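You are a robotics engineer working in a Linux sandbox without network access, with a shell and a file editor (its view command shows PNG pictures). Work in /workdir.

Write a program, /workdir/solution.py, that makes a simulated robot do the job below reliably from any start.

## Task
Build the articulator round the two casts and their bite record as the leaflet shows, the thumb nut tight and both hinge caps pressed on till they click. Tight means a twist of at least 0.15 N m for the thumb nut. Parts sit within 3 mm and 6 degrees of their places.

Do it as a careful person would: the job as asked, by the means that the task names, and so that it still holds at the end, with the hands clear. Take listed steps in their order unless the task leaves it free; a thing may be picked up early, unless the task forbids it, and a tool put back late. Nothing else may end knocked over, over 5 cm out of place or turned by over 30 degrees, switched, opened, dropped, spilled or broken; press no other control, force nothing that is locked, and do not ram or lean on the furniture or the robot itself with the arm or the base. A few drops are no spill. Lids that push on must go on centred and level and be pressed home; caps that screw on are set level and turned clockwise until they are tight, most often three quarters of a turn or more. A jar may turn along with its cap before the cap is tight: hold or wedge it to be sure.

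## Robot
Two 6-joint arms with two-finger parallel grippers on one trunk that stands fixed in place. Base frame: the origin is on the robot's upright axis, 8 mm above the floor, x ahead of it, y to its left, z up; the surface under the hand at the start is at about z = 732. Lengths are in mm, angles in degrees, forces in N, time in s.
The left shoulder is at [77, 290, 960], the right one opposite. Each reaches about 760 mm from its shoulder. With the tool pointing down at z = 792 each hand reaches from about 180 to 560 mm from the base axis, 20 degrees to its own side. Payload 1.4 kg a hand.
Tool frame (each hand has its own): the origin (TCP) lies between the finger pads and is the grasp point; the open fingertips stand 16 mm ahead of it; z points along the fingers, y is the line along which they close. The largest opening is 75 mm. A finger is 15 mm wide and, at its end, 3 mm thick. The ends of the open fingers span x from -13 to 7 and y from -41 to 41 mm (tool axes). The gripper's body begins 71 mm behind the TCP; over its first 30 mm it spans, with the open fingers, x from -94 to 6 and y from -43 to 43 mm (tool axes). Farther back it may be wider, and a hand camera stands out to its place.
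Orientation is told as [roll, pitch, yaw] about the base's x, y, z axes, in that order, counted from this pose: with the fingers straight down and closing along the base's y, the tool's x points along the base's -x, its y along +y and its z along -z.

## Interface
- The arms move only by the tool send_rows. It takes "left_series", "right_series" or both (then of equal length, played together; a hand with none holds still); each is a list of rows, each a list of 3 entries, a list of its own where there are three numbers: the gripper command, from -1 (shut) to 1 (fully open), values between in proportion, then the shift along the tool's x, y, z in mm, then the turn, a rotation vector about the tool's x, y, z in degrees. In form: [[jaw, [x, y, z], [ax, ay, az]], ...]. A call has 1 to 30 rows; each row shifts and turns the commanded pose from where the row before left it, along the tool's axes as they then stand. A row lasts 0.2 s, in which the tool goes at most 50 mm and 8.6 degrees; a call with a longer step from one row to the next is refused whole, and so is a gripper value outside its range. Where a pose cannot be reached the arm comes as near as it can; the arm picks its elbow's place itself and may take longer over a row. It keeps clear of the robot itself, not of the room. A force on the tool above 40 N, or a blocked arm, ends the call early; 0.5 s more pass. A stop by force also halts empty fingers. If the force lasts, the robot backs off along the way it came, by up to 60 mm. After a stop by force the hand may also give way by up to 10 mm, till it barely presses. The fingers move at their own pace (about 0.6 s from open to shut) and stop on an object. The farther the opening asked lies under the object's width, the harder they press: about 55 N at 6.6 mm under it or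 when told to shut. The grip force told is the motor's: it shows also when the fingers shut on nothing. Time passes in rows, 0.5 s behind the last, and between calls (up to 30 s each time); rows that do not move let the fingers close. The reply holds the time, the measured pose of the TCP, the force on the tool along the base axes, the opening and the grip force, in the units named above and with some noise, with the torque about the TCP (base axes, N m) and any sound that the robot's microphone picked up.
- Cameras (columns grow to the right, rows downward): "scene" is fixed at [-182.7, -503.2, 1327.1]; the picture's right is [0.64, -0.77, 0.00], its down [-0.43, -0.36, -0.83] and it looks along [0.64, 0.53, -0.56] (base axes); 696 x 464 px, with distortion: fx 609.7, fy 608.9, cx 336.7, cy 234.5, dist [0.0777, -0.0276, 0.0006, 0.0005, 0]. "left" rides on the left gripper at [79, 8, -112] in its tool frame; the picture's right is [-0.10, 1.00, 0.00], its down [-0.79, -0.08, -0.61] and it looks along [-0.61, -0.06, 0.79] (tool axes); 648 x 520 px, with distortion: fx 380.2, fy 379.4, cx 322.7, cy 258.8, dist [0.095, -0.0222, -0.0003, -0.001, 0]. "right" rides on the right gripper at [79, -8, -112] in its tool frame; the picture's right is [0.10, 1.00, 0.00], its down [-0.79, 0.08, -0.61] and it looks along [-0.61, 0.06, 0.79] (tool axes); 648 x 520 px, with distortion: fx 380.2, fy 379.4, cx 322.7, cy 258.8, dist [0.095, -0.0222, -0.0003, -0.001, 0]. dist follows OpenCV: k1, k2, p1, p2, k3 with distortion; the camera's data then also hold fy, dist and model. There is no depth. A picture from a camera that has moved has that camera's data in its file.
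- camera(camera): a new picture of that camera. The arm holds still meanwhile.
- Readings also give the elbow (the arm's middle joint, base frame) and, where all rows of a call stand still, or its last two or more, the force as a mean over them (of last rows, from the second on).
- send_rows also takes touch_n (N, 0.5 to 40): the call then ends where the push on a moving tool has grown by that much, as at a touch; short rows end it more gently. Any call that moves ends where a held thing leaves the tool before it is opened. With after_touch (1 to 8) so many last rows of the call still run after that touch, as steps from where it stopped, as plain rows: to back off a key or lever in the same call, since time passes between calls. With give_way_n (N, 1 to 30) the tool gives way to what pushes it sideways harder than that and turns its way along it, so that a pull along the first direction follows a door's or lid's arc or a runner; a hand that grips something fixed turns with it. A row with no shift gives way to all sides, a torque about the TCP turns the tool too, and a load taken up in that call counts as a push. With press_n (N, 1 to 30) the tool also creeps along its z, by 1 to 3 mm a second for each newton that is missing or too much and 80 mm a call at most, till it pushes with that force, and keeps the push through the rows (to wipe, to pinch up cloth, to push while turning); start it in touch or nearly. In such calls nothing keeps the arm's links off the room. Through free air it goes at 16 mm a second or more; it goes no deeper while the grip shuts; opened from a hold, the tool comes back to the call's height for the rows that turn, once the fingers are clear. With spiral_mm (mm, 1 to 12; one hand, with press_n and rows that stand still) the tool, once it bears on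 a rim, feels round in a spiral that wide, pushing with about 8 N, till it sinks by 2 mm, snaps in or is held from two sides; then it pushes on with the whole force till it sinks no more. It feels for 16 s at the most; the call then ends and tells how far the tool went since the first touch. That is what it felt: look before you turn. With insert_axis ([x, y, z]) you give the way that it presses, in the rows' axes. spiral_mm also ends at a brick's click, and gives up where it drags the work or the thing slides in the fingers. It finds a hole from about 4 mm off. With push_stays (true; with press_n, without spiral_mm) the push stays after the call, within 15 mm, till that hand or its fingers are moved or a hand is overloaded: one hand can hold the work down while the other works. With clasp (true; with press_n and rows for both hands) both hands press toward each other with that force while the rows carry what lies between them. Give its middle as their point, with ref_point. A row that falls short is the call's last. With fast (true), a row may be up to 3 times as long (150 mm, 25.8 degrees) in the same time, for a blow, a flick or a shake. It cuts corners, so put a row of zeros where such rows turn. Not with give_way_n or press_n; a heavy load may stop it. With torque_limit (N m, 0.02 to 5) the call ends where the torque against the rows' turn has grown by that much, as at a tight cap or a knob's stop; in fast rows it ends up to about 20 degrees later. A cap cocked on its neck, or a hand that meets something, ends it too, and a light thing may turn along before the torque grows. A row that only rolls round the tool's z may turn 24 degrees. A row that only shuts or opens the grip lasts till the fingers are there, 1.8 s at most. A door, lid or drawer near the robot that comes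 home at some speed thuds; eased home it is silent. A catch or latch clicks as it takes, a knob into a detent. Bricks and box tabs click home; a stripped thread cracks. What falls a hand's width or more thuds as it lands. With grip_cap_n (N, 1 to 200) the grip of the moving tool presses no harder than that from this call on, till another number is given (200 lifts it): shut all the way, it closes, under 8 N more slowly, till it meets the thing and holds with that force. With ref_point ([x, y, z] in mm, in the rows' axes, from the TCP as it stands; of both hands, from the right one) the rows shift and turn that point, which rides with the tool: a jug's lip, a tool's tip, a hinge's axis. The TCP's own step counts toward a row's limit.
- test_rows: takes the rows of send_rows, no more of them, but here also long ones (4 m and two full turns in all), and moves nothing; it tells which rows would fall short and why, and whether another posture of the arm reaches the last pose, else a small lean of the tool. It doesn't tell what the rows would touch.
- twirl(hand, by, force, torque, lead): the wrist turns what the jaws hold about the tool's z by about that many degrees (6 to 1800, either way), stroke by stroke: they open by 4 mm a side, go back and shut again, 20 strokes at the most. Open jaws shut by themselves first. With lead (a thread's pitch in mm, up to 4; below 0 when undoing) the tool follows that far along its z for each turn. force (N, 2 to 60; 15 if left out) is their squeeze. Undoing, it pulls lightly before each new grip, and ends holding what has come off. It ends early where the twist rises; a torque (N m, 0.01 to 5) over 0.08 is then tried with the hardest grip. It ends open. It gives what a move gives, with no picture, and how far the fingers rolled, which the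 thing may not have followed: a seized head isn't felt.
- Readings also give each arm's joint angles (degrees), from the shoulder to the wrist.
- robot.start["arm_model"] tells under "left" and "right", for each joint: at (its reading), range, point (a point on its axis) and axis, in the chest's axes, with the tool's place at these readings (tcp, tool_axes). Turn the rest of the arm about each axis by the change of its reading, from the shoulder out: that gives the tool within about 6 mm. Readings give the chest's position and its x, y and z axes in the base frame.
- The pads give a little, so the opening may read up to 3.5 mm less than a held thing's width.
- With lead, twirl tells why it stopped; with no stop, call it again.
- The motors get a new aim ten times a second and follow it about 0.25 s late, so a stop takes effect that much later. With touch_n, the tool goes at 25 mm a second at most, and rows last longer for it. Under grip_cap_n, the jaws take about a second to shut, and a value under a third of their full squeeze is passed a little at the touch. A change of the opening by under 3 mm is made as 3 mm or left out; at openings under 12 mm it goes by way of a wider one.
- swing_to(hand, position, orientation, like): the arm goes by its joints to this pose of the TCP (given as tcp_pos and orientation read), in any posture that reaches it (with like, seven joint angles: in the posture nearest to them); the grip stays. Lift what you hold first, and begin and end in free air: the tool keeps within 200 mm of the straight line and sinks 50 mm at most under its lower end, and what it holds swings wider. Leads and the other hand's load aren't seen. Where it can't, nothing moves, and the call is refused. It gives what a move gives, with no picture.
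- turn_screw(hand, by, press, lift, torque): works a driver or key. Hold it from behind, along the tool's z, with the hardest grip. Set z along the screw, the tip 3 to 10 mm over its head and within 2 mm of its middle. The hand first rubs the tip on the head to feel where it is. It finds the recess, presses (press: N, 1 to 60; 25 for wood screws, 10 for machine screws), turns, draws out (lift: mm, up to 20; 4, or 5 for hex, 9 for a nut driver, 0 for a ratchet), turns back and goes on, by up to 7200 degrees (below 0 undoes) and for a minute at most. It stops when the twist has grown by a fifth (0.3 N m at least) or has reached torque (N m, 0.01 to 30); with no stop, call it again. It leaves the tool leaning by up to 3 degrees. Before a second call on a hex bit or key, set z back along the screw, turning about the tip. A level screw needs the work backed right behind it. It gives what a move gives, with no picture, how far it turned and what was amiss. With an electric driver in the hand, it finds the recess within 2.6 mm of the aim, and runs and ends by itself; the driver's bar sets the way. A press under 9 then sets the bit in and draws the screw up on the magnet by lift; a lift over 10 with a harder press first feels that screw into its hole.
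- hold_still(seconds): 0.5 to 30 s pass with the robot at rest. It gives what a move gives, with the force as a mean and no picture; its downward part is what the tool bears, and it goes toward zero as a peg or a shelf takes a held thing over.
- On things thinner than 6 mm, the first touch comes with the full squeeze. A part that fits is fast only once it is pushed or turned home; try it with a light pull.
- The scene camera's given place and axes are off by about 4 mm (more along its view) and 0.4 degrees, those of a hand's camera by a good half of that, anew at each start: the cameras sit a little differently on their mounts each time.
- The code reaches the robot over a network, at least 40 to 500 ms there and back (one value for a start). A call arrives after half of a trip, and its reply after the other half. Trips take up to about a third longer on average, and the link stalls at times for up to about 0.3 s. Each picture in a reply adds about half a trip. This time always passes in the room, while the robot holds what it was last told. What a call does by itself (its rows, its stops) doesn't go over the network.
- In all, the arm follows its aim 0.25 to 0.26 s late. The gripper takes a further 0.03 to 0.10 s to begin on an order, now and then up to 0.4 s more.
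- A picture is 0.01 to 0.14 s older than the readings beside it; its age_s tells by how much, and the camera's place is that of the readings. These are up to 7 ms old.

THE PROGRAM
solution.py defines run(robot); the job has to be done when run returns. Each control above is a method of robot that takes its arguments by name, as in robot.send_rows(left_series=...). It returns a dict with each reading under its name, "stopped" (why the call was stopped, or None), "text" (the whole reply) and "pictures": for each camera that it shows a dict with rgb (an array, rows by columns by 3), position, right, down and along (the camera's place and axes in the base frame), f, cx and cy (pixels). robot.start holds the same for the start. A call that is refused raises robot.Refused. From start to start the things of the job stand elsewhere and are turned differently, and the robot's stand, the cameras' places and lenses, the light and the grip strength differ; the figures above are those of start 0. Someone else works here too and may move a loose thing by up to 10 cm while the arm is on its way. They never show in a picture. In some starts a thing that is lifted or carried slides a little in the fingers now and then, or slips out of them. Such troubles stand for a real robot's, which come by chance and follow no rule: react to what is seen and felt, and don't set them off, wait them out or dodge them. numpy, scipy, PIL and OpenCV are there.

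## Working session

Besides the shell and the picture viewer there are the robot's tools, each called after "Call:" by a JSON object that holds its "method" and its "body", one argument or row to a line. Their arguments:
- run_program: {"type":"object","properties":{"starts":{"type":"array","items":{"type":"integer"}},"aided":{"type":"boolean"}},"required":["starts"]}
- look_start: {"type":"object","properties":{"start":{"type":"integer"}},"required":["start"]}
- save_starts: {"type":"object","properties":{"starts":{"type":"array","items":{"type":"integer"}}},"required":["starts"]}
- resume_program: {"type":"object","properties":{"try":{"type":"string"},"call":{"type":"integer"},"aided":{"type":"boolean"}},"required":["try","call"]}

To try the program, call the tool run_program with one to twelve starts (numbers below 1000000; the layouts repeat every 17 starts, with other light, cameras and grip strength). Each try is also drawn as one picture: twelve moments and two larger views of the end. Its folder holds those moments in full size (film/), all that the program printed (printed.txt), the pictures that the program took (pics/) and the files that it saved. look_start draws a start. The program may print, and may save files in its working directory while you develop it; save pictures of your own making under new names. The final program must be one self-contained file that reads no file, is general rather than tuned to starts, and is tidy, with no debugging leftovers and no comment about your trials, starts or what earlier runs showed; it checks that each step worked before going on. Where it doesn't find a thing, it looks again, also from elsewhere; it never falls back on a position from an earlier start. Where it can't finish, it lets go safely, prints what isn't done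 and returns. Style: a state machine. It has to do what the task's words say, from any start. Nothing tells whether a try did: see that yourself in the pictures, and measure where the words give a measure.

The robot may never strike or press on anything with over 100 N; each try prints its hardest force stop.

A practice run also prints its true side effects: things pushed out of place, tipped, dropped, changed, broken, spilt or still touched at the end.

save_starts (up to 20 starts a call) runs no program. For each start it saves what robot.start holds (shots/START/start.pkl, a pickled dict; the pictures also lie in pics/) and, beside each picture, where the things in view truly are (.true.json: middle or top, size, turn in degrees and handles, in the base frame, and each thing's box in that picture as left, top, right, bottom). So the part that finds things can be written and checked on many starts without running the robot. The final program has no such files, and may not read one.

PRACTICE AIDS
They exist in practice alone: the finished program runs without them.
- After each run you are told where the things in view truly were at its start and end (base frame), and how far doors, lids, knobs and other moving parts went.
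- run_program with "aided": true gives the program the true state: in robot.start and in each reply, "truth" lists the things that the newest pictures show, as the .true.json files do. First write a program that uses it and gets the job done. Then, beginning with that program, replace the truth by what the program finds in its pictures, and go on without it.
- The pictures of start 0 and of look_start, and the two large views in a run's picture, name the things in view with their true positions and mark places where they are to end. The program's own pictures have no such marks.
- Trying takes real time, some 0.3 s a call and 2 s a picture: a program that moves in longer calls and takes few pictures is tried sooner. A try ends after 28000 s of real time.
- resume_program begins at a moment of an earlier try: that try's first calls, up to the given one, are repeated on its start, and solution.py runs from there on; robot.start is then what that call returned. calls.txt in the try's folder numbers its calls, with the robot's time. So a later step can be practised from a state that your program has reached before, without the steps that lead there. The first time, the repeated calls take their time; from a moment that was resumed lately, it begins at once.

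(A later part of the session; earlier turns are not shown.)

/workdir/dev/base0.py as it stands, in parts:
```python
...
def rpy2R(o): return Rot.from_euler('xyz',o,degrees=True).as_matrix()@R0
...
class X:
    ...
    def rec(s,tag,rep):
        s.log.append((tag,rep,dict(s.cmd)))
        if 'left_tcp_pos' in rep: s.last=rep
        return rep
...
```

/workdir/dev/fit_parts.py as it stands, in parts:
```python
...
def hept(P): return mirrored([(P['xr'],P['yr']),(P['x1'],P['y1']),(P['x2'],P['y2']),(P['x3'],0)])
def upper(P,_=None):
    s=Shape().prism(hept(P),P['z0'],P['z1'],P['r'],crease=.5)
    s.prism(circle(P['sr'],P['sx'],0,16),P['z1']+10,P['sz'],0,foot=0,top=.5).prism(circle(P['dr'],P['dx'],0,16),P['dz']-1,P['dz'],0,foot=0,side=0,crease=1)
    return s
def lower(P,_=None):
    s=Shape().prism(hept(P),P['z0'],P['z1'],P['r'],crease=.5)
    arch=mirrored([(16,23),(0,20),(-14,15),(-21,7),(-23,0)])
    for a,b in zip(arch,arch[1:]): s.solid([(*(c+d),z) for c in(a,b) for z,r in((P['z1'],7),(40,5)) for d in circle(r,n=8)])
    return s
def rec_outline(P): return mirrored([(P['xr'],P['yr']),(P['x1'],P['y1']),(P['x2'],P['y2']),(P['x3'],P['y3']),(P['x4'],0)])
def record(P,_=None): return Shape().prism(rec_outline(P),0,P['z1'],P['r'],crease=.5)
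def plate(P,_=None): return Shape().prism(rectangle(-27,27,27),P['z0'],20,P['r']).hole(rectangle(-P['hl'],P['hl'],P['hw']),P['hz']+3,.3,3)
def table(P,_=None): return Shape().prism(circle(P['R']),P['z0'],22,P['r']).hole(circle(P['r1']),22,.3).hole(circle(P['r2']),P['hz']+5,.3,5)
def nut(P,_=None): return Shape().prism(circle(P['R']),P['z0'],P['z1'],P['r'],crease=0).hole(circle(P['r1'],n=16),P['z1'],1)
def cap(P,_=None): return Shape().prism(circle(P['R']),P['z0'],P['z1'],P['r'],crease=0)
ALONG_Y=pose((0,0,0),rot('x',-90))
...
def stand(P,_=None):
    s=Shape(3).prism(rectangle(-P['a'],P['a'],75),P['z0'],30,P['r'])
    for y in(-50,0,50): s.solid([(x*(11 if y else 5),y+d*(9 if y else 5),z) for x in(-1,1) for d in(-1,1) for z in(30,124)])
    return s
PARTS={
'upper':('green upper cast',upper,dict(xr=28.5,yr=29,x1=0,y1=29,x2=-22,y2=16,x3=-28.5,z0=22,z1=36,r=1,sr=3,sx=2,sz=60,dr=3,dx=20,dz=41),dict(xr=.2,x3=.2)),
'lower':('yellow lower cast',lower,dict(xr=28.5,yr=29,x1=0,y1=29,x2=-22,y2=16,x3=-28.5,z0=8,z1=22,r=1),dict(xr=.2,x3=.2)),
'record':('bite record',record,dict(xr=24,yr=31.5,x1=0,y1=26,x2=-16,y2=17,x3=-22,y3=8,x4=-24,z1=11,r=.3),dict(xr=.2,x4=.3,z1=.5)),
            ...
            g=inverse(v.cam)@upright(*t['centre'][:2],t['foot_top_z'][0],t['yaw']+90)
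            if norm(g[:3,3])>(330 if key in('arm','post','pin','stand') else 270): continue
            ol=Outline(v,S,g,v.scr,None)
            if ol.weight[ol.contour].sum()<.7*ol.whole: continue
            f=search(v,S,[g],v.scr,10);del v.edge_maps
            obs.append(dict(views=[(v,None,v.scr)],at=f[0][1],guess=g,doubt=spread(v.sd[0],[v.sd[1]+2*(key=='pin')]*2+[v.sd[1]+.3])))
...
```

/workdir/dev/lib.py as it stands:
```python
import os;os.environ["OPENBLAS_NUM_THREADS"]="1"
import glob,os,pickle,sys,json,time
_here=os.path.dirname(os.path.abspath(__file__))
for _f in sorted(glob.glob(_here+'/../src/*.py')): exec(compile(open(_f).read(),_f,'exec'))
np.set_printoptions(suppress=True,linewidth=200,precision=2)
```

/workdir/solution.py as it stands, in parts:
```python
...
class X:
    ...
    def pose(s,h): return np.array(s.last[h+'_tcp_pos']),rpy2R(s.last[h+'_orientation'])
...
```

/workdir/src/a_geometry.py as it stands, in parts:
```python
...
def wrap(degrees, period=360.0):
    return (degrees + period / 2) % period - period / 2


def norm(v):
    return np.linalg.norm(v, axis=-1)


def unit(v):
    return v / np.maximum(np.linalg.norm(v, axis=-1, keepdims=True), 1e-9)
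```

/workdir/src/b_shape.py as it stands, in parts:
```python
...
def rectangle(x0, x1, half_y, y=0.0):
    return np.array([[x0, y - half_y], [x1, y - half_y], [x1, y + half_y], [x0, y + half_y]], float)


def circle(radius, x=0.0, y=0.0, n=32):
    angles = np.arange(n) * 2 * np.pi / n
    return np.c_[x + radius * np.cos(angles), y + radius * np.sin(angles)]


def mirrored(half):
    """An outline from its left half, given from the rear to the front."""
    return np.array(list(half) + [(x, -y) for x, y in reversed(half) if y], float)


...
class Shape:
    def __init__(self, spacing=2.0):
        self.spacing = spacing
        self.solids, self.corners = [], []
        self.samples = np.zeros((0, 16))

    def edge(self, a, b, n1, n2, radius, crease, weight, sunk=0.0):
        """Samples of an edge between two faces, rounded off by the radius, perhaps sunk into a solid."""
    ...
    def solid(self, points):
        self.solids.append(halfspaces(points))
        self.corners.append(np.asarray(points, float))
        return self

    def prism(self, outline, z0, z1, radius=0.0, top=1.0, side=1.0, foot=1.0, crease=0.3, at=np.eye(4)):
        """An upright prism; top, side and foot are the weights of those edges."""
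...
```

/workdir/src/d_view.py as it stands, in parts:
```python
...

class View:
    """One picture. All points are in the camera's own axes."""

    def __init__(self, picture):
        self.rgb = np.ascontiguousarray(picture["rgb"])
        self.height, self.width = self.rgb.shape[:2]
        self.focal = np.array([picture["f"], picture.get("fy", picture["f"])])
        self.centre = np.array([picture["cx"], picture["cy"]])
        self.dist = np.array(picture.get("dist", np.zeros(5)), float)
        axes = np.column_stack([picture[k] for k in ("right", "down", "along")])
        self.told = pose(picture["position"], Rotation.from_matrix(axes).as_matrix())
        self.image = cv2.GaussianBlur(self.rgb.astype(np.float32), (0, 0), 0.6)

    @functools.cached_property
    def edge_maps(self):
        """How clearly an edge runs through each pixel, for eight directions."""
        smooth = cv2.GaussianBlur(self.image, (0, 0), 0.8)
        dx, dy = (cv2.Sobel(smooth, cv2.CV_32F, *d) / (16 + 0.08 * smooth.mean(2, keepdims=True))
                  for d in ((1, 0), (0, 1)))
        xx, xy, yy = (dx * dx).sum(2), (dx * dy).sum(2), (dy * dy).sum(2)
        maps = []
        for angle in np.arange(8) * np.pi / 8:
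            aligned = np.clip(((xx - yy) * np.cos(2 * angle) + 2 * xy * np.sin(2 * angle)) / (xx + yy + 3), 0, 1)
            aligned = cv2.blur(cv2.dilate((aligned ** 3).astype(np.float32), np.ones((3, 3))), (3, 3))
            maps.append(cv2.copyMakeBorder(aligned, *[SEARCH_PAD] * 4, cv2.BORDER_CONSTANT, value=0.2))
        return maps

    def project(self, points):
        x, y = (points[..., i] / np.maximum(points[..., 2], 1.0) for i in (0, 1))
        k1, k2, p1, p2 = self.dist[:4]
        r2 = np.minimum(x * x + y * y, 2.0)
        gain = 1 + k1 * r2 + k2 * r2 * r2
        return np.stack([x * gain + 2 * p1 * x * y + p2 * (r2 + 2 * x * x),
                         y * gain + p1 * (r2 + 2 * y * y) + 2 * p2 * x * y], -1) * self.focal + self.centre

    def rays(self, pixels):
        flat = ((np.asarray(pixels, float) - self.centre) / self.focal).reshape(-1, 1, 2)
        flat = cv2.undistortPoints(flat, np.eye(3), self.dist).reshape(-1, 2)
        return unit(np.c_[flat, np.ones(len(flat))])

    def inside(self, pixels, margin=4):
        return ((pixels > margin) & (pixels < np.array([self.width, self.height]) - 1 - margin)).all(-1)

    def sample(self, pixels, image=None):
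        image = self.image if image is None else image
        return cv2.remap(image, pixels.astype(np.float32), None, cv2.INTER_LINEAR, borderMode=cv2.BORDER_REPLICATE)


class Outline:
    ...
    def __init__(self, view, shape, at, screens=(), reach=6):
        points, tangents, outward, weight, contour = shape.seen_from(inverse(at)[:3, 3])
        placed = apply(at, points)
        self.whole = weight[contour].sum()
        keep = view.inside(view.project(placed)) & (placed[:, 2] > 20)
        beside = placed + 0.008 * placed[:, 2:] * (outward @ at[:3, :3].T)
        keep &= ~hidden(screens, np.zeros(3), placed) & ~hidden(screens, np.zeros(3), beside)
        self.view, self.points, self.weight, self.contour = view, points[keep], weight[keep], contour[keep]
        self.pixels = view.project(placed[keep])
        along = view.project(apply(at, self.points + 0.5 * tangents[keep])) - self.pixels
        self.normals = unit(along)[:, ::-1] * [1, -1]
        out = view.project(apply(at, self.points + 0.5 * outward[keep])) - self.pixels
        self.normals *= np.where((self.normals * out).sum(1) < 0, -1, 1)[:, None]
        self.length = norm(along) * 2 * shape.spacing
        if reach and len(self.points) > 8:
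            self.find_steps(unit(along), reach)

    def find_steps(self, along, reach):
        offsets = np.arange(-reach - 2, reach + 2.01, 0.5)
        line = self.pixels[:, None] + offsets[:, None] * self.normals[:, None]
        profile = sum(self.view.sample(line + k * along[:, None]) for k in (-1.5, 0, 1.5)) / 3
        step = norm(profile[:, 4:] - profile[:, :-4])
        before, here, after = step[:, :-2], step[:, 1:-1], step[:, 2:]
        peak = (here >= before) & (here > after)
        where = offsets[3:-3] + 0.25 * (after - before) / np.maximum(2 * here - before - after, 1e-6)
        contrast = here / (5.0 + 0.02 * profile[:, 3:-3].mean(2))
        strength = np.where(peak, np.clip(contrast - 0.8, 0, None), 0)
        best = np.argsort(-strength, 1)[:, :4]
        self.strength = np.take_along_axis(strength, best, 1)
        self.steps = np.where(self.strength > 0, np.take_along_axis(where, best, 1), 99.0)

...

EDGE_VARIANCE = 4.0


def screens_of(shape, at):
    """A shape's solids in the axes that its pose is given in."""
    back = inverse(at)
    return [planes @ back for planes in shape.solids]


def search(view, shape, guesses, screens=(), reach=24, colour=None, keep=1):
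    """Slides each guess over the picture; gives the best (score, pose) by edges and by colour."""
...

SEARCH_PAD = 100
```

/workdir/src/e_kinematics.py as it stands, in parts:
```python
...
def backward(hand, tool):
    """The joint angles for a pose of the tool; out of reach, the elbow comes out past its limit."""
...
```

View /tmp/m.png

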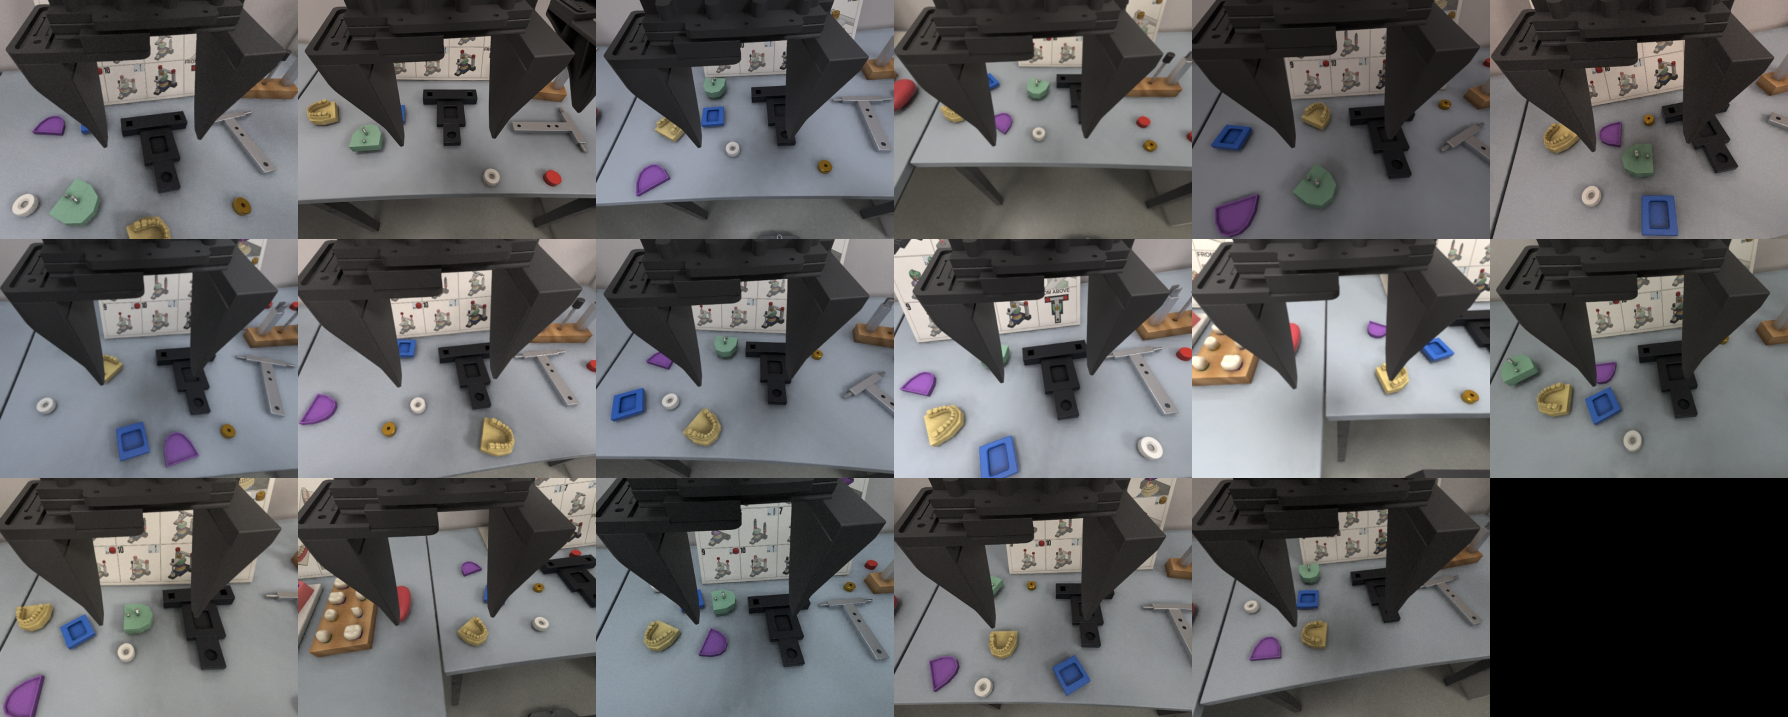

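```bash
cd /workdir; python3 - <<'E'
s=open('/workdir/src/d_view.py').read()
s=s.replace('''    @functools.cached_property
    def edge_maps(self):''','''    @functools.cached_property
    def tones(self):
        """Hue, saturation and brightness, with the bench as the neutral colour of brightness 1."""
        pixels = self.image[::6, ::6].reshape(-1, 3)
        plain = pixels[(pixels.min(1) > 0.75 * pixels.max(1)) & (pixels[:, 1] > 0.6 * np.percentile(pixels, 85))]
        bench = np.median(plain if len(plain) > 50 else pixels, 0) + 1
        return cv2.split(cv2.cvtColor(cv2.GaussianBlur(self.image, (0, 0), 0.6) / bench, cv2.COLOR_RGB2HSV))

    def colour(self, name):
        """How well each pixel matches a colour, from 0 to 1."""
        if name not in self.colours:
            hue, saturation, brightness = self.tones
            if name == "black":
                match = ramp(brightness, 0.6, 0.4) * ramp(saturation * brightness, 0.16, 0.08)
            elif name == "white":
                match = ramp(brightness, 1.0, 1.3) * ramp(saturation, 0.35, 0.25)
            else:
                middle, width, least, most = HUES[name]
                match = (ramp(np.abs(wrap(hue - middle)), 1.5 * width, 0.7 * width) * ramp(brightness, 0.15, 0.3)
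                         * ramp(saturation, 0.6 * least, least) * ramp(saturation, most + 0.12, most))
            self.colours[name] = match.astype(np.float32)
        return self.colours[name]

    @functools.cached_property
    def edge_maps(self):''')
s=s.replace("(0, 0), 0.6)\n\n    @functools.cached_property\n    def tones","(0, 0), 0.6)\n        self.colours = {}\n\n    @functools.cached_property\n    def tones")
s=s.replace('''class View:
''','''HUES = {"blue": (220, 16, 0.45, 1), "yellow": (42, 12, 0.33, 0.66), "purple": (288, 24, 0.33, 1),
        "green": (122, 38, 0.15, 0.5), "red": (3, 12, 0.5, 1), "brass": (40, 12, 0.62, 1), "wood": (29, 8, 0.38, 0.7)}
EDGE_VARIANCE = 4.0
SEARCH_PAD = 100


def ramp(values, zero, one):
    return np.clip((values - zero) / (one - zero), 0, 1)


class View:
''')
s=s.replace("\nEDGE_VARIANCE = 4.0\n\n\ndef screens_of","\ndef screens_of").replace("\n\nSEARCH_PAD = 100\n\n","\n\n") 
s=s.replace("self.find_steps(unit(along), reach)","self.find_steps(unit(along), reach, shape.colour)").replace("def find_steps(self, along, reach):","def find_steps(self, along, reach, colour):")
s=s.replace('''        best = np.argsort(-strength, 1)[:, :4]''','''        if colour:
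            match = self.view.sample(line, self.view.colour(colour))
            change = np.abs(match[:, 6:] - match[:, :-6])
            strength[self.contour] *= (0.1 + 1.5 * change).clip(0, 1)[self.contour]
        best = np.argsort(-strength, 1)[:, :4]''')
open('/workdir/src/d_view.py','w').write(s)
s=open('/workdir/src/b_shape.py').read()
s=s.replace("""    def __init__(self, spacing=2.0):
        self.spacing = spacing""","""    def __init__(self, spacing=2.0, colour=None):
        self.spacing, self.colour = spacing, colour""")
open('/workdir/src/b_shape.py','w').write(s)
s=open('/workdir/dev/fit_parts.py').read()
s=s.replace("s=Shape().prism(hept(P),P['z0'],P['z1'],P['r'],crease=.5)\n    s.prism(circle","s=Shape(2,'green').prism(hept(P),P['z0'],P['z1'],P['r'],crease=.5)\n    s.prism(circle").replace("0,foot=0,top=.5).prism(circle(P['dr']","0,foot=0,top=.3,side=.3).prism(circle(P['dr']").replace("side=0,crease=1)","side=0,crease=1,top=.2)")
a=s.index("def lower");b=s.index("def rec_outline")
s=s[:a]+'''def lower(P,_=None):
    s=Shape(2,'yellow').prism(hept(P),P['z0'],P['z1'],P['r'],crease=.5)
    o=mirrored([(P['a0'],P['b0']),(0,P['b1']),(-14,P['b2']),(P['a3'],8),(P['a4'],0)]);i=mirrored([(17,15),(0,11),(-10,8),(-15,4),(-17,0)])
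    for a,b,c,d in zip(o,o[1:],i,i[1:]):
        s.solid([(*p,z) for p in(a,b,c,d) for z in(P['z1'],P['tz'])]);A,B=np.r_[a,P['tz']],np.r_[b,P['tz']]
        s.edge(A,B,UP,np.cross(unit(B-A),UP),P['tr'],0,.3)
    return s
'''+s[b:]
s=s.replace("z0=8,z1=22,r=1),dict(xr=.2,x3=.2))","z0=8,z1=23,r=1,a0=18,b0=27,b1=23,b2=16,a3=-20,a4=-22,tz=39,tr=2),dict(xr=.2,x3=.2,z0=.3))")
s=s.replace("return Shape().prism(rec_outline(P),0,P['z1'],P['r'],crease=.5)","return Shape(2,'purple').prism(rec_outline(P),0,P['z1'],P['r'],crease=.2)").replace("Shape().prism(rectangle(-27","Shape(2,'blue').prism(rectangle(-27")
s=s.replace("def nut(P,_=None): return Shape()","def nut(P,_=None): return Shape(2,'brass')").replace("def cap(P,_=None): return Shape()","def cap(P,_=None): return Shape(2,'red')").replace("s=Shape(3).prism(rectangle(-P['a']","s=Shape(3,'wood').prism(rectangle(-P['a']")
s=s.replace("x2=-22,y2=16","x2=-22,y2=19").replace("z0=22,z1=36","z0=19,z1=36").replace("f=search(v,S,[g],v.scr,10)","f=search(v,S,[g],v.scr,10,S.colour and v.colour(S.colour))").replace("<.7*ol.whole","<.5*ol.whole").replace("else 270","else 300")
open('/workdir/dev/fit_parts.py','w').write(s)
E
tail -5 src/d_view.py; cd dev; python3 fit_parts.py upper lower record
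```

```text
        found.append((float(score[row, column]), from_twist(np.r_[0, 0, 0, np.cross(before, after)]) @ guess))
    return sorted(found, key=lambda item: -item[0])[:keep]



upper: xr=28.53(0.17), yr=28.87(0.12), x1=-1.41(0.29), y1=29.06(0.11), x2=-22.42(0.19), y2=19.09(0.16), x3=-28.50(0.16), z0=16.54(0.50), z1=35.92(0.48), r=0.47(0.25), sr=2.89(0.09), sx=0.67(0.20), sz=59.65(0.53), dr=3.03(0.19), dx=19.70(0.30), dz=42.62(0.55) bias 0.00(0.00) | med miss 0.20 inl 0.93 n 14
   mean offset [-0.29  0.67 -0.05  0.04 -0.05  0.01] scores [0.81 0.6  0.69 0.54 0.53 0.62 0.7  0.9  0.8  0.63 0.62 0.62 0.62 0.63]
lower: xr=28.46(0.15), yr=28.95(0.10), x1=-1.43(0.28), y1=29.04(0.10), x2=-22.50(0.21), y2=18.95(0.14), x3=-28.49(0.16), z0=8.05(0.27), z1=23.40(0.31), r=0.47(0.26), a0=18.04(2.45), b0=26.87(0.63), b1=23.22(0.40), b2=17.69(0.53), a3=-20.65(0.55), a4=-22.32(0.55), tz=39.12(1.08), tr=2.64(1.89) bias -0.00(0.00) | med miss 0.16 inl 0.90 n 14
   mean offset [-0.47  0.64  0.17  0.   -0.03 -0.43] scores [0.8  0.83 0.84 0.79 0.88 0.94 0.81 0.95 0.87 0.9  0.9  0.9  0.97 0.89]
record: xr=24.09(0.18), yr=31.38(0.15), x1=-0.27(0.48), y1=27.13(0.19), x2=-17.01(0.37), y2=18.21(0.26), x3=-23.77(0.37), y3=7.49(0.51), x4=-23.90(0.24), z1=10.93(0.21), r=0.12(0.31) bias 0.00(0.00) | med miss 0.11 inl 0.96 n 8
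   mean offset [ 1.19 -1.89 -0.52 -0.09 -0.1  -0.65] scores [0.91 0.74 0.86 0.87 0.77 0.91 0.74 0.87]
```

View /tmp/m.png

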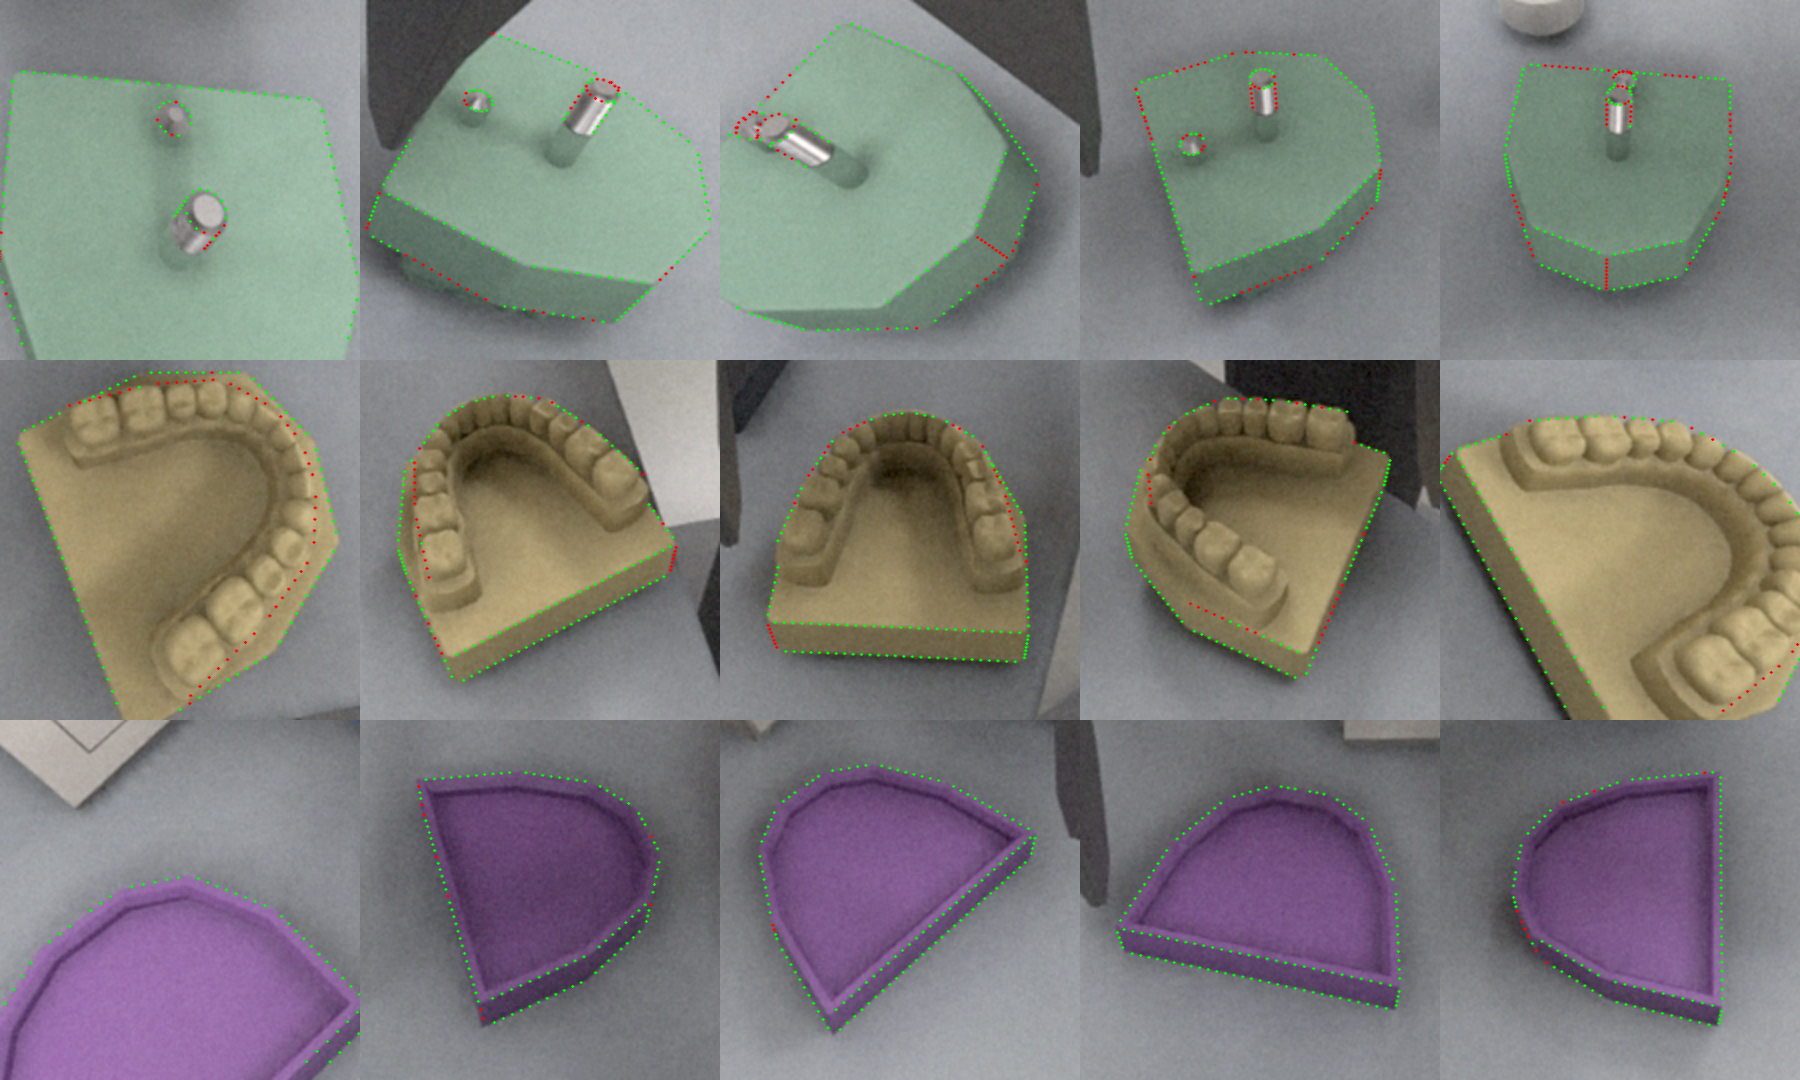

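```bash
cd /workdir; python3 - <<'E'
s=open('/workdir/src/d_view.py').read()
s=s.replace("EDGE_VARIANCE = 4.0\nSEARCH","VIVID = (2.2 * np.eye(3) - 1.2 / 3).astype(np.float32)\nEDGE_VARIANCE = 4.0\nSEARCH")
s=s.replace("step = norm(profile[:, 4:] - profile[:, :-4])","step = norm((profile[:, 4:] - profile[:, :-4]) @ VIVID)")
s=s.replace("smooth = cv2.GaussianBlur(self.image, (0, 0), 0.8)","smooth = cv2.GaussianBlur(cv2.transform(self.image, VIVID), (0, 0), 0.8)")
s=s.rstrip()+"\n\n\n"
open('/workdir/src/d_view.py','w').write(s)
E
cd dev; python3 fit_parts.py upper table nut cap | cut -c1-330;  cp /tmp/m.png /tmp/m1.png; python3 fit_parts.py arm post pin stand
```

```text
upper: xr=28.54(0.16), yr=28.92(0.12), x1=-1.31(0.27), y1=29.05(0.10), x2=-22.40(0.18), y2=19.07(0.14), x3=-28.51(0.16), z0=16.52(0.50), z1=35.96(0.47), r=0.52(0.24), sr=2.94(0.08), sx=0.66(0.20), sz=59.55(0.52), dr=2.98(0.16), dx=19.70(0.28), dz=42.57(0.54) bias 0.00(0.00) | med miss 0.17 inl 0.95 n 14
   mean offset [-0.31  0.69 -0.06  0.03 -0.04  0.02] scores [0.92 0.76 0.81 0.8  0.79 0.78 0.87 0.92 0.89 0.66 0.66 0.65 0.65 0.65]
table: R=15.01(0.04), z0=6.83(0.23), r=1.01(0.20), r1=7.91(0.08), r2=4.90(0.09), hz=18.81(0.18) bias 0.00(0.00) | med miss 0.15 inl 0.94 n 11
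   mean offset [-0.32  0.45  0.02  0.03  0.01 -0.  ] scores [0.95 0.94 0.95 0.95 0.9  0.91 0.86 0.83 0.97 0.95 0.93]
nut: R=12.12(0.04), z0=-1.64(0.26), z1=14.01(0.01), r=1.07(0.20), r1=3.31(0.05) bias 0.00(0.00) | med miss 0.26 inl 0.92 n 11
   mean offset [ 1.3  -0.87  0.67 -0.01 -0.    0.  ] scores [0.78 0.81 0.84 0.84 0.8  0.95 0.81 0.78 0.86 0.87 0.89]
cap: R=13.90(0.06), z0=0.01(0.01), z1=14.74(0.56), r=0.48(0.41) bias 0.00(0.00) | med miss 0.11 inl 0.95 n 10
   mean offset [ 1.85 -0.52 -0.58 -0.02 -0.01  0.  ] scores [0.93 0.92 0.93 0.94 0.99 0.94 0.95 0.91 0.99 0.96]
arm: bx=59.25(0.12), ex=75.00(0.09), w=13.02(0.04), z0=0.63(0.18), z1=12.10(0.14), r=1.68(0.14), by=45.09(0.09), bz0=-0.26(0.25), bz1=12.01(0.10), ay=66.16(0.15), ar=2.62(0.04), ax=67.66(0.15), az=6.80(0.19), r1=3.83(0.07), r2=3.87(0.07), r3=4.52(0.07), h1=29.06(0.15), h2=10.06(0.15), h3=-61.53(0.13) bias -0.00(0.00) | med miss 0.28 inl 0.84 n 14
   mean offset [-1.03 -0.22 -0.67 -0.18  0.02  0.04] scores [0.77 0.84 0.76 0.67 0.63 0.66 0.67 0.66 0.76 0.8  0.72 0.81 0.79 0.77]
post: a=10.87(0.07), b=9.02(0.06), z0=19.73(0.28), z1=95.38(0.38), r=1.27(0.22), g=4.45(0.08), R=9.02(0.05), z2=111.08(0.39) bias -0.00(0.00) | med miss 0.21 inl 0.88 n 14
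   mean offset [-0.4  -2.8  -1.09 -0.1   0.05 -0.02] scores [0.83 0.7  0.53 0.9  0.7  0.93 0.69 0.85 0.61 0.73 0.83 0.85 0.64 0.75]
pin: R=8.88(0.05), z0=94.05(0.24), r=0.83(0.25), sr=4.01(0.05) bias -0.00(0.00) | med miss 0.13 inl 0.95 n 10
   mean offset [-0.72 -1.16 -1.47  1.69 -0.02  0.  ] scores [0.99 0.98 0.99 0.75 0.84 0.97 0.95 0.89 0.85 0.86]
stand: a=25.04(0.08), z0=0.25(0.18), r=1.54(0.35) bias -0.00(0.00) | med miss 0.08 inl 1.00 n 9
   mean offset [-1.69 -3.27 -2.36 -0.09 -0.17 -0.07] scores [0.96 0.98 0.95 0.98 0.96 0.98 0.98 0.95 0.97]
```

View /tmp/m.png

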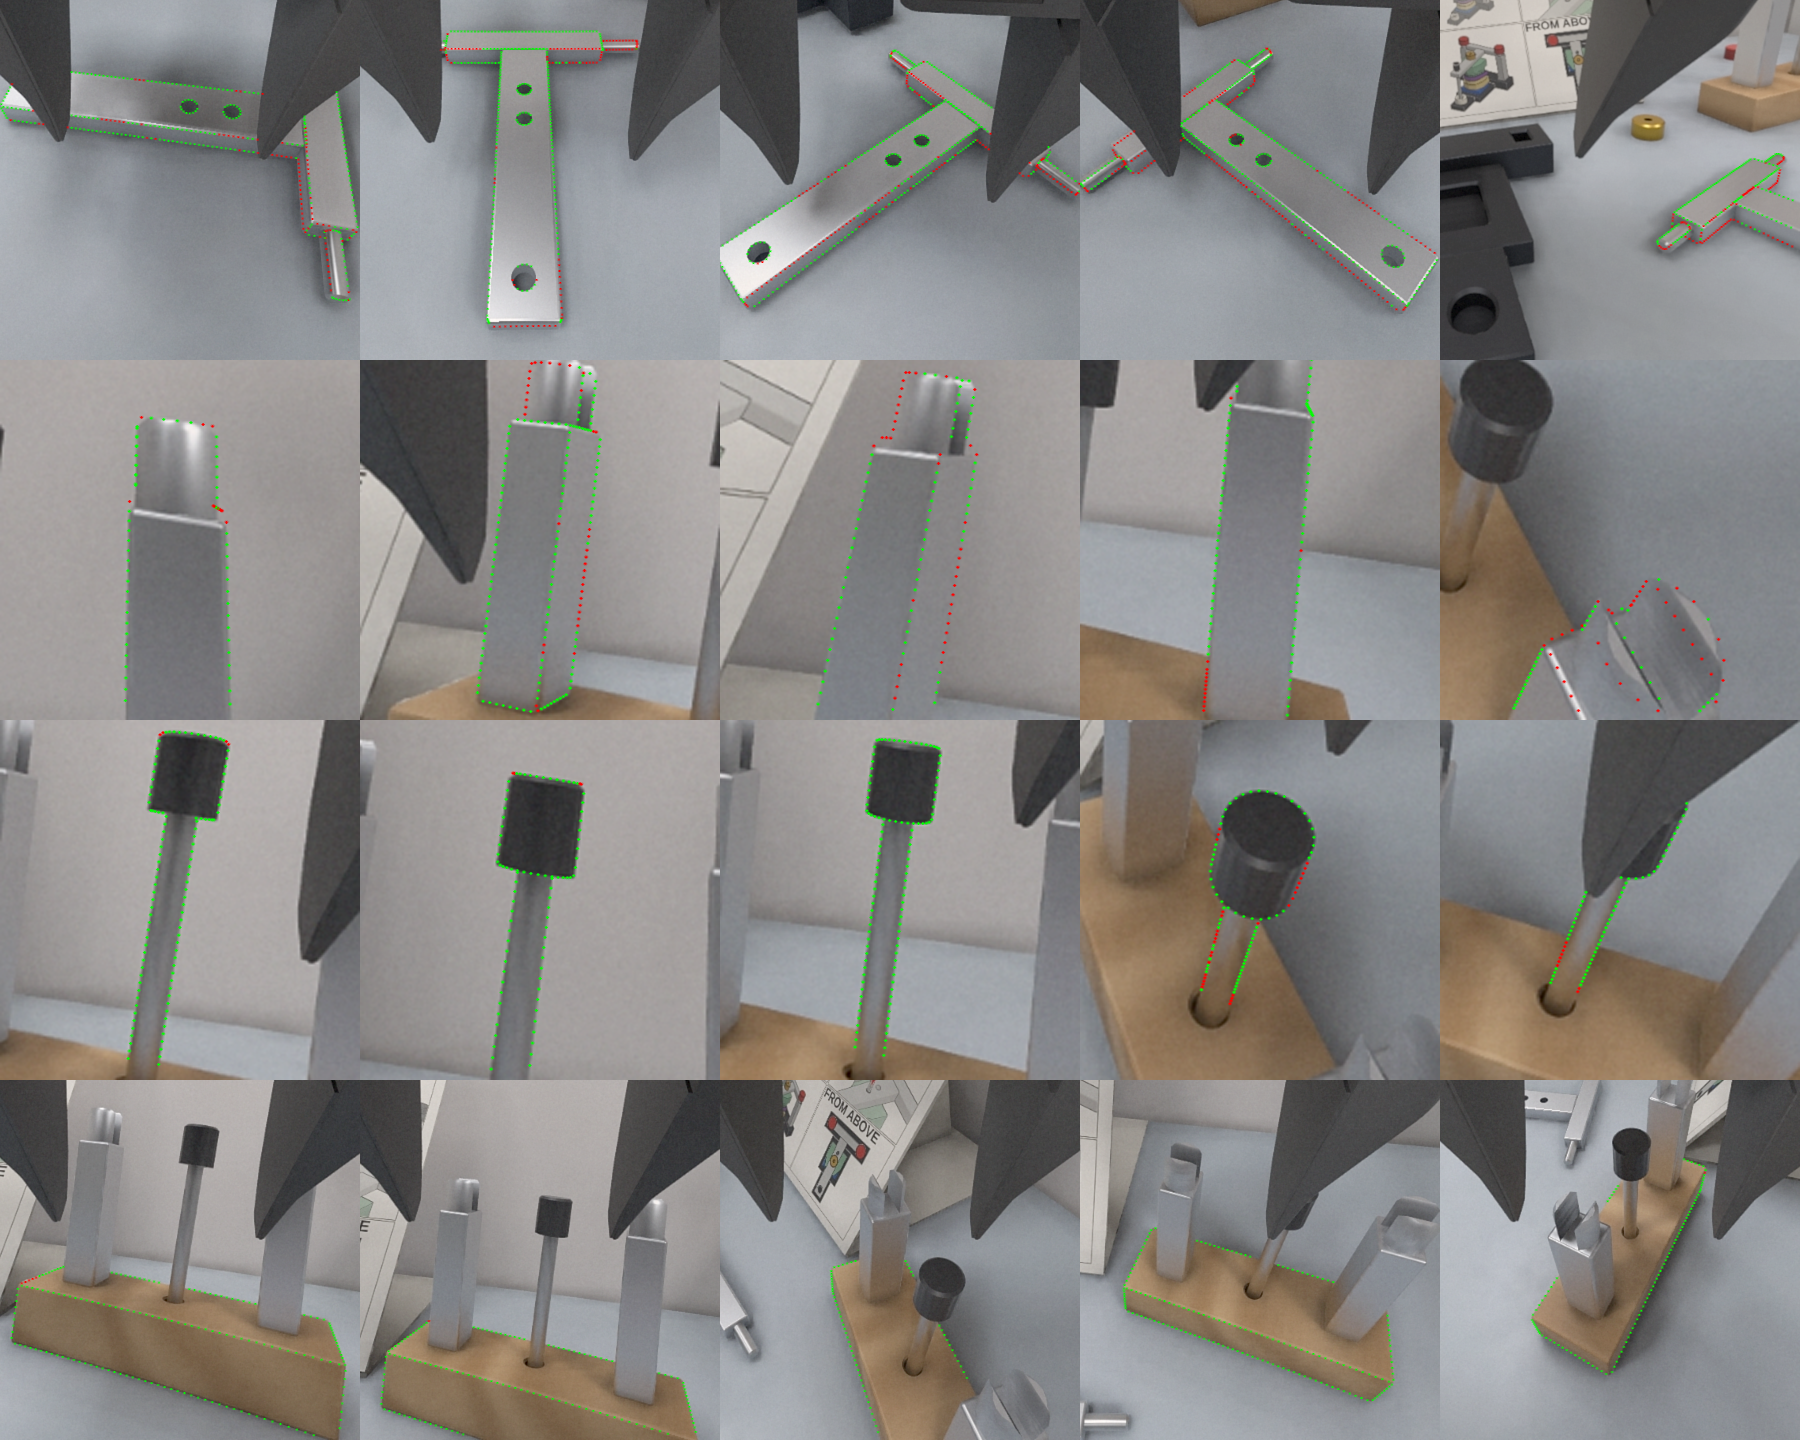

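```bash
cd /workdir; df -h . | tail -1; du -sh runs; cat dev/base0.py > solution.py; cat >> solution.py <<'E'
import re
def run(robot):
    x=X(robot);out=[]
    def swing(h,p,o):
        x.rec('swing',robot.swing_to(hand=h,position=list(map(float,p)),orientation=list(map(float,o))));x.cmd[h]=(np.array(p,float),rpy2R(o))
    swing('left',[380,200,1000],[0,0,0]);swing('right',[290,-340,1050],[0,0,0])
    def probe(h,p,o,d,n=27):
        p0,A=x.cmd[h];B=rpy2R(o);p=np.array(p,float)
        rows=[[1,(A.T@(p-p0)).tolist(),Rot.from_matrix(A.T@B).as_rotvec(degrees=True).tolist()]]+[[1,(B.T@d).tolist(),[0,0,0]]]*n
        r=robot.test_rows(**{h+'_series':rows});out.append((h,p,o,d,r['text']))
    for y in(0,130,300,480):
        for z in(755,800,860,930,1000,1080):
            for o in([0,0,0],[0,0,-100],[0,25,-30],[0,-25,-30]): probe('left',[350,y,z],o,np.array([-7.,0,0]))
    for xx in(300,380,460):
        for z in(760,880,1000):
            for o in([0,0,0],[0,0,-100]): probe('left',[xx,50,z],o,np.array([0,-10.,0]))
    pickle.dump(out,open('probe.pkl','wb'))
E
grep START /tmp/ov.txt | sed 's/.*380.2//' | cut -c1-48 | paste - - ; grep "articulator frame" /tmp/ov.txt | awk '{print $3,$4,$9}' | paste - - - - - -;  grep "articulator leaflet" /tmp/ov.txt | awk '{print $3,$4,$7,$9}' | paste - - - - - -
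```

```text
/dev/vda        252G  2.2G   80G   3% /
634M	runs
 [302.3, 135.3, 954.1] [316.4, -102.0, 953.4] [0	 [258.4, 80.5, 984.5] [312.8, -109.2, 959.8] [0.
 [261.0, 74.2, 997.4] [324.5, -221.9, 964.9] [0.	 [280.3, 181.1, 1011.5] [275.9, -443.8, 1006.5] 
 [330.3, 218.3, 961.0] [280.3, -437.4, 960.0] [-	 [345.8, 192.1, 957.2] [302.9, -137.0, 955.8] [0
 [310.4, 118.6, 998.3] [245.4, -484.7, 956.4] [-	 [301.4, 141.2, 987.8] [339.8, -502.6, 952.6] [0
 [310.2, 116.0, 997.5] [253.1, -473.8, 964.6] [0	 [308.3, 121.3, 960.8] [265.1, -464.6, 1001.2] [
 [214.5, 513.2, 959.5] [298.7, -405.0, 958.3] [0	 [313.3, 242.3, 955.4] [296.6, -402.6, 952.7] [-
 [357.0, 246.0, 958.5] [288.9, -425.0, 989.0] [-	 [237.9, 491.9, 1019.1] [286.6, -431.8, 1017.3] 
 [300.2, 144.4, 1002.3] [255.4, -467.7, 985.7] [	 [313.0, 239.5, 1009.5] [292.7, -411.6, 956.2] [
 [322.7, 229.8, 1012.5] [291.8, -420.2, 979.8] [	
[402.0, 94.0, -90.0	[462.0, 57.0, -90.0	[447.0, -7.0, -94.0	[529.0, 44.0, -97.0	[450.0, 104.0, -91.0	[457.0, 44.0, -88.0
[430.0, 2.0, -90.0	[450.0, 63.0, -86.0	[471.0, 34.0, -94.0	[410.0, 91.0, -91.0	[419.0, 173.0, -91.0	[443.0, 149.0, -93.0
[409.0, 42.0, -91.0	[459.0, 132.0, -94.0	[535.0, 101.0, -86.0			
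[653.0, 95.0, 193.0, -90.0	[711.0, 57.0, 193.0, -90.0	[698.0, -22.0, 193.0, -95.0	[698.0, 107.0, 193.0, -91.0	[698.0, 143.0, 193.0, -88.0	[700.0, 79.0, 193.0, -86.0
[667.0, 212.0, 193.0, -91.0	[662.0, 175.0, 193.0, -89.0	[664.0, 204.0, 193.0, -97.0			
```

Call:
{"method": "run_program", "body": {
  "starts": [0],
  "aided": true
}}

```text
start 0: the program crashed; ended at 1 s after 2 calls; force stops 0; side effects: none; picture: runs/010_start0/film.png
truly, at the start (base frame, mm): incisal table middle [336.0, 327.0, 743.0], turned -77.0 degrees; mounting plate middle [498.0, 230.0, 742.0], turned -176.0 degrees; yellow lower cast middle [255.0, 137.0, 752.0], turned 17.0 degrees; bite record middle [508.0, 323.0, 738.0], turned 77.0 degrees; green upper cast middle [317.0, 241.0, 763.0], turned -35.0 degrees; fork post middle [555.0, -164.0, 799.0], turned -102.0 degrees; fork post middle [534.0, -262.0, 799.0], turned -102.0 degrees; articulator arm middle [400.0, -92.0, 738.0], turned -83.0 degrees; incisal pin middle [545.0, -215.0, 795.0], turned -102.0 degrees; hinge cap middle [350.0, -237.0, 740.0], turned 122.0 degrees; hinge cap middle [283.0, -275.0, 740.0], turned 169.0 degrees; thumb nut middle [278.0, -18.0, 739.0], turned 134.0 degrees; articulator frame middle [402.0, 94.0, 746.0], turned -90.0 degrees; post stand middle [545.0, -213.0, 747.0], turned -102.0 degrees; articulator leaflet middle [653.0, 95.0, 865.0], turned -90.0 degrees
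truly, at the end (base frame, mm): incisal table middle [336.0, 327.0, 743.0], turned -77.0 degrees; mounting plate middle [498.0, 230.0, 742.0], turned -176.0 degrees; yellow lower cast middle [255.0, 137.0, 752.0], turned 17.0 degrees; bite record middle [508.0, 323.0, 738.0], turned 77.0 degrees; green upper cast middle [317.0, 241.0, 763.0], turned -35.0 degrees; fork post middle [555.0, -164.0, 799.0], turned -102.0 degrees; fork post middle [534.0, -262.0, 799.0], turned -102.0 degrees; articulator arm middle [400.0, -92.0, 738.0], turned -83.0 degrees; incisal pin middle [545.0, -215.0, 795.0], turned -102.0 degrees; hinge cap middle [350.0, -237.0, 740.0], turned 122.0 degrees; hinge cap middle [283.0, -275.0, 740.0], turned 169.0 degrees; thumb nut middle [278.0, -18.0, 739.0], turned 134.0 degrees; articulator frame middle [402.0, 94.0, 746.0], turned -90.0 degrees; post stand middle [545.0, -213.0, 747.0], turned -102.0 degrees; articulator leaflet middle [653.0, 95.0, 865.0], turned -90.0 degrees
Traceback (most recent call last):
  File "solution.py", line 81, in run
    swing('left',[380,200,1000],[0,0,0]);swing('right',[290,-340,1050],[0,0,0])
                                         ~~~~~^^^^^^^^^^^^^^^^^^^^^^^^^^^^^^^^^
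  File "solution.py", line 80, in swing
    x.rec('swing',robot.swing_to(hand=h,position=list(map(float,p)),orientation=list(map(float,o))));x.cmd[h]=(np.array(p,float),rpy2R(o))
                  ~~~~~~~~~~~~~~^^^^^^^^^^^^^^^^^^^^^^^^^^^^^^^^^^^^^^^^^^^^^^^^^^^^^^^^^^^^^^^^^^^
Refused: it found no way there; nothing moved
```

```bash
cd /workdir/dev; python3 - <<'E'
from tools import *
for p,o in (([290,-340,1050],[0,0,0]),([290,-340,1000],[0,0,0]),([300,-340,980],[0,0,0]),([330,-340,1050],[0,-30,0]),([300,-400,1020],[0,-20,-20]),([300,-400,1060],[0,-30,-20]),([290,-80,990],[0,0,0]),([370,-80,1010],[0,-27,0]),([370,-280,1030],[0,-27,0])):
    print(p,o,backward('right',pose(p,base0.rpy2R(o))))
E
cd ..; sed -i "s/swing('left',\[380,200,1000\],\[0,0,0\]);swing('right',\[290,-340,1050\],\[0,0,0\])/swing('left',[380,200,950],[0,0,0]);swing('right',[300,-400,1040],[0,-25,-20])/" solution.py
```

```text
[290, -340, 1050] [0, 0, 0] [-8.31  2.96 85.48 91.56 90.   -8.31]
[290, -340, 1000] [0, 0, 0] [-8.31  1.13 98.92 79.96 90.   -8.31]
[300, -340, 980] [0, 0, 0] [ -8.02   3.17 101.34  75.49  90.    -8.02]
[330, -340, 1050] [0, -30, 0] [-10.08 -15.71 104.25  61.84  84.98  -8.75]
[300, -400, 1020] [0, -20, -20] [-22.79 -10.83 105.1   65.75  89.05  -2.62]
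[300, -400, 1060] [0, -30, -20] [-23.17 -17.98 103.48  64.53  88.42  -2.74]
[290, -80, 990] [0, 0, 0] [38.76 17.6  81.91 80.48 90.   38.76]
[370, -80, 1010] [0, -27, 0] [ 38.79  11.63  85.68  61.03 106.52  35.61]
[370, -280, 1030] [0, -27, 0] [  4.18  -6.06 100.33  58.79  91.9    3.73]
```

Call:
{"method": "run_program", "body": {
  "starts": [0],
  "aided": true
}}

```text
start 0: the program ran to its end; ended at 11 s after 116 calls; force stops 0; side effects: none; picture: runs/011_start0/film.png
truly, at the start (base frame, mm): incisal table middle [336.0, 327.0, 743.0], turned -77.0 degrees; mounting plate middle [498.0, 230.0, 742.0], turned -176.0 degrees; yellow lower cast middle [255.0, 137.0, 752.0], turned 17.0 degrees; bite record middle [508.0, 323.0, 738.0], turned 77.0 degrees; green upper cast middle [317.0, 241.0, 763.0], turned -35.0 degrees; fork post middle [555.0, -164.0, 799.0], turned -102.0 degrees; fork post middle [534.0, -262.0, 799.0], turned -102.0 degrees; articulator arm middle [400.0, -92.0, 738.0], turned -83.0 degrees; incisal pin middle [545.0, -215.0, 795.0], turned -102.0 degrees; hinge cap middle [350.0, -237.0, 740.0], turned 122.0 degrees; hinge cap middle [283.0, -275.0, 740.0], turned 169.0 degrees; thumb nut middle [278.0, -18.0, 739.0], turned 134.0 degrees; articulator frame middle [402.0, 94.0, 746.0], turned -90.0 degrees; post stand middle [545.0, -213.0, 747.0], turned -102.0 degrees; articulator leaflet middle [653.0, 95.0, 865.0], turned -90.0 degrees
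truly, at the end (base frame, mm): incisal table middle [336.0, 327.0, 743.0], turned -77.0 degrees; mounting plate middle [498.0, 230.0, 742.0], turned -176.0 degrees; yellow lower cast middle [255.0, 137.0, 752.0], turned 17.0 degrees; bite record middle [508.0, 323.0, 738.0], turned 77.0 degrees; green upper cast middle [317.0, 241.0, 763.0], turned -35.0 degrees; fork post middle [555.0, -164.0, 799.0], turned -102.0 degrees; fork post middle [534.0, -262.0, 799.0], turned -102.0 degrees; articulator arm middle [400.0, -92.0, 738.0], turned -83.0 degrees; incisal pin middle [545.0, -215.0, 795.0], turned -102.0 degrees; hinge cap middle [350.0, -237.0, 740.0], turned 122.0 degrees; hinge cap middle [283.0, -275.0, 740.0], turned 169.0 degrees; thumb nut middle [278.0, -18.0, 739.0], turned 134.0 degrees; articulator frame middle [402.0, 94.0, 746.0], turned -90.0 degrees; disinfectant spray bottle trigger middle [526.0, -525.0, 1083.0], turned to -0.0 degrees (shut 0.0, open 20.0); disinfectant spray bottle middle [527.0, -555.0, 1015.0], turned -90.0 degrees; articulator leaflet middle [653.0, 95.0, 865.0], turned -90.0 degrees
truly, parts that move: disinfectant spray bottle trigger turns from 0 (shut) to 20 (open) degrees: -0 at the start, -0 to -0 on the way, -0 at the end
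```

```bash
cd /workdir/dev; python3 - <<'E'
from tools import *
import re
O=pickle.load(open('../runs/011_start0/probe.pkl','rb'))
print(O[24][4][:900]);print(O[-6][4][:700])
E
```

```text
left hand would fall short: row 28 (row 28: the arm would meet the robot's body; short by 10.0 mm and 0.0 degrees; no clear posture reaches the last pose from here; it does with the tool turned by [0.0, 15.0, 0.0] degrees about the base axes)
left hand would fall short: row 7, 8, 9, 10, 11, 12, 13, 14, 15, 16, 17, 18, 19, 20, 21, 22, 23, 24, 25, 26, 27, 28 (row 7: the arm can't take that pose from this posture; short by 10.0 mm and 0.0 degrees; no clear posture reaches the last pose from here)
```

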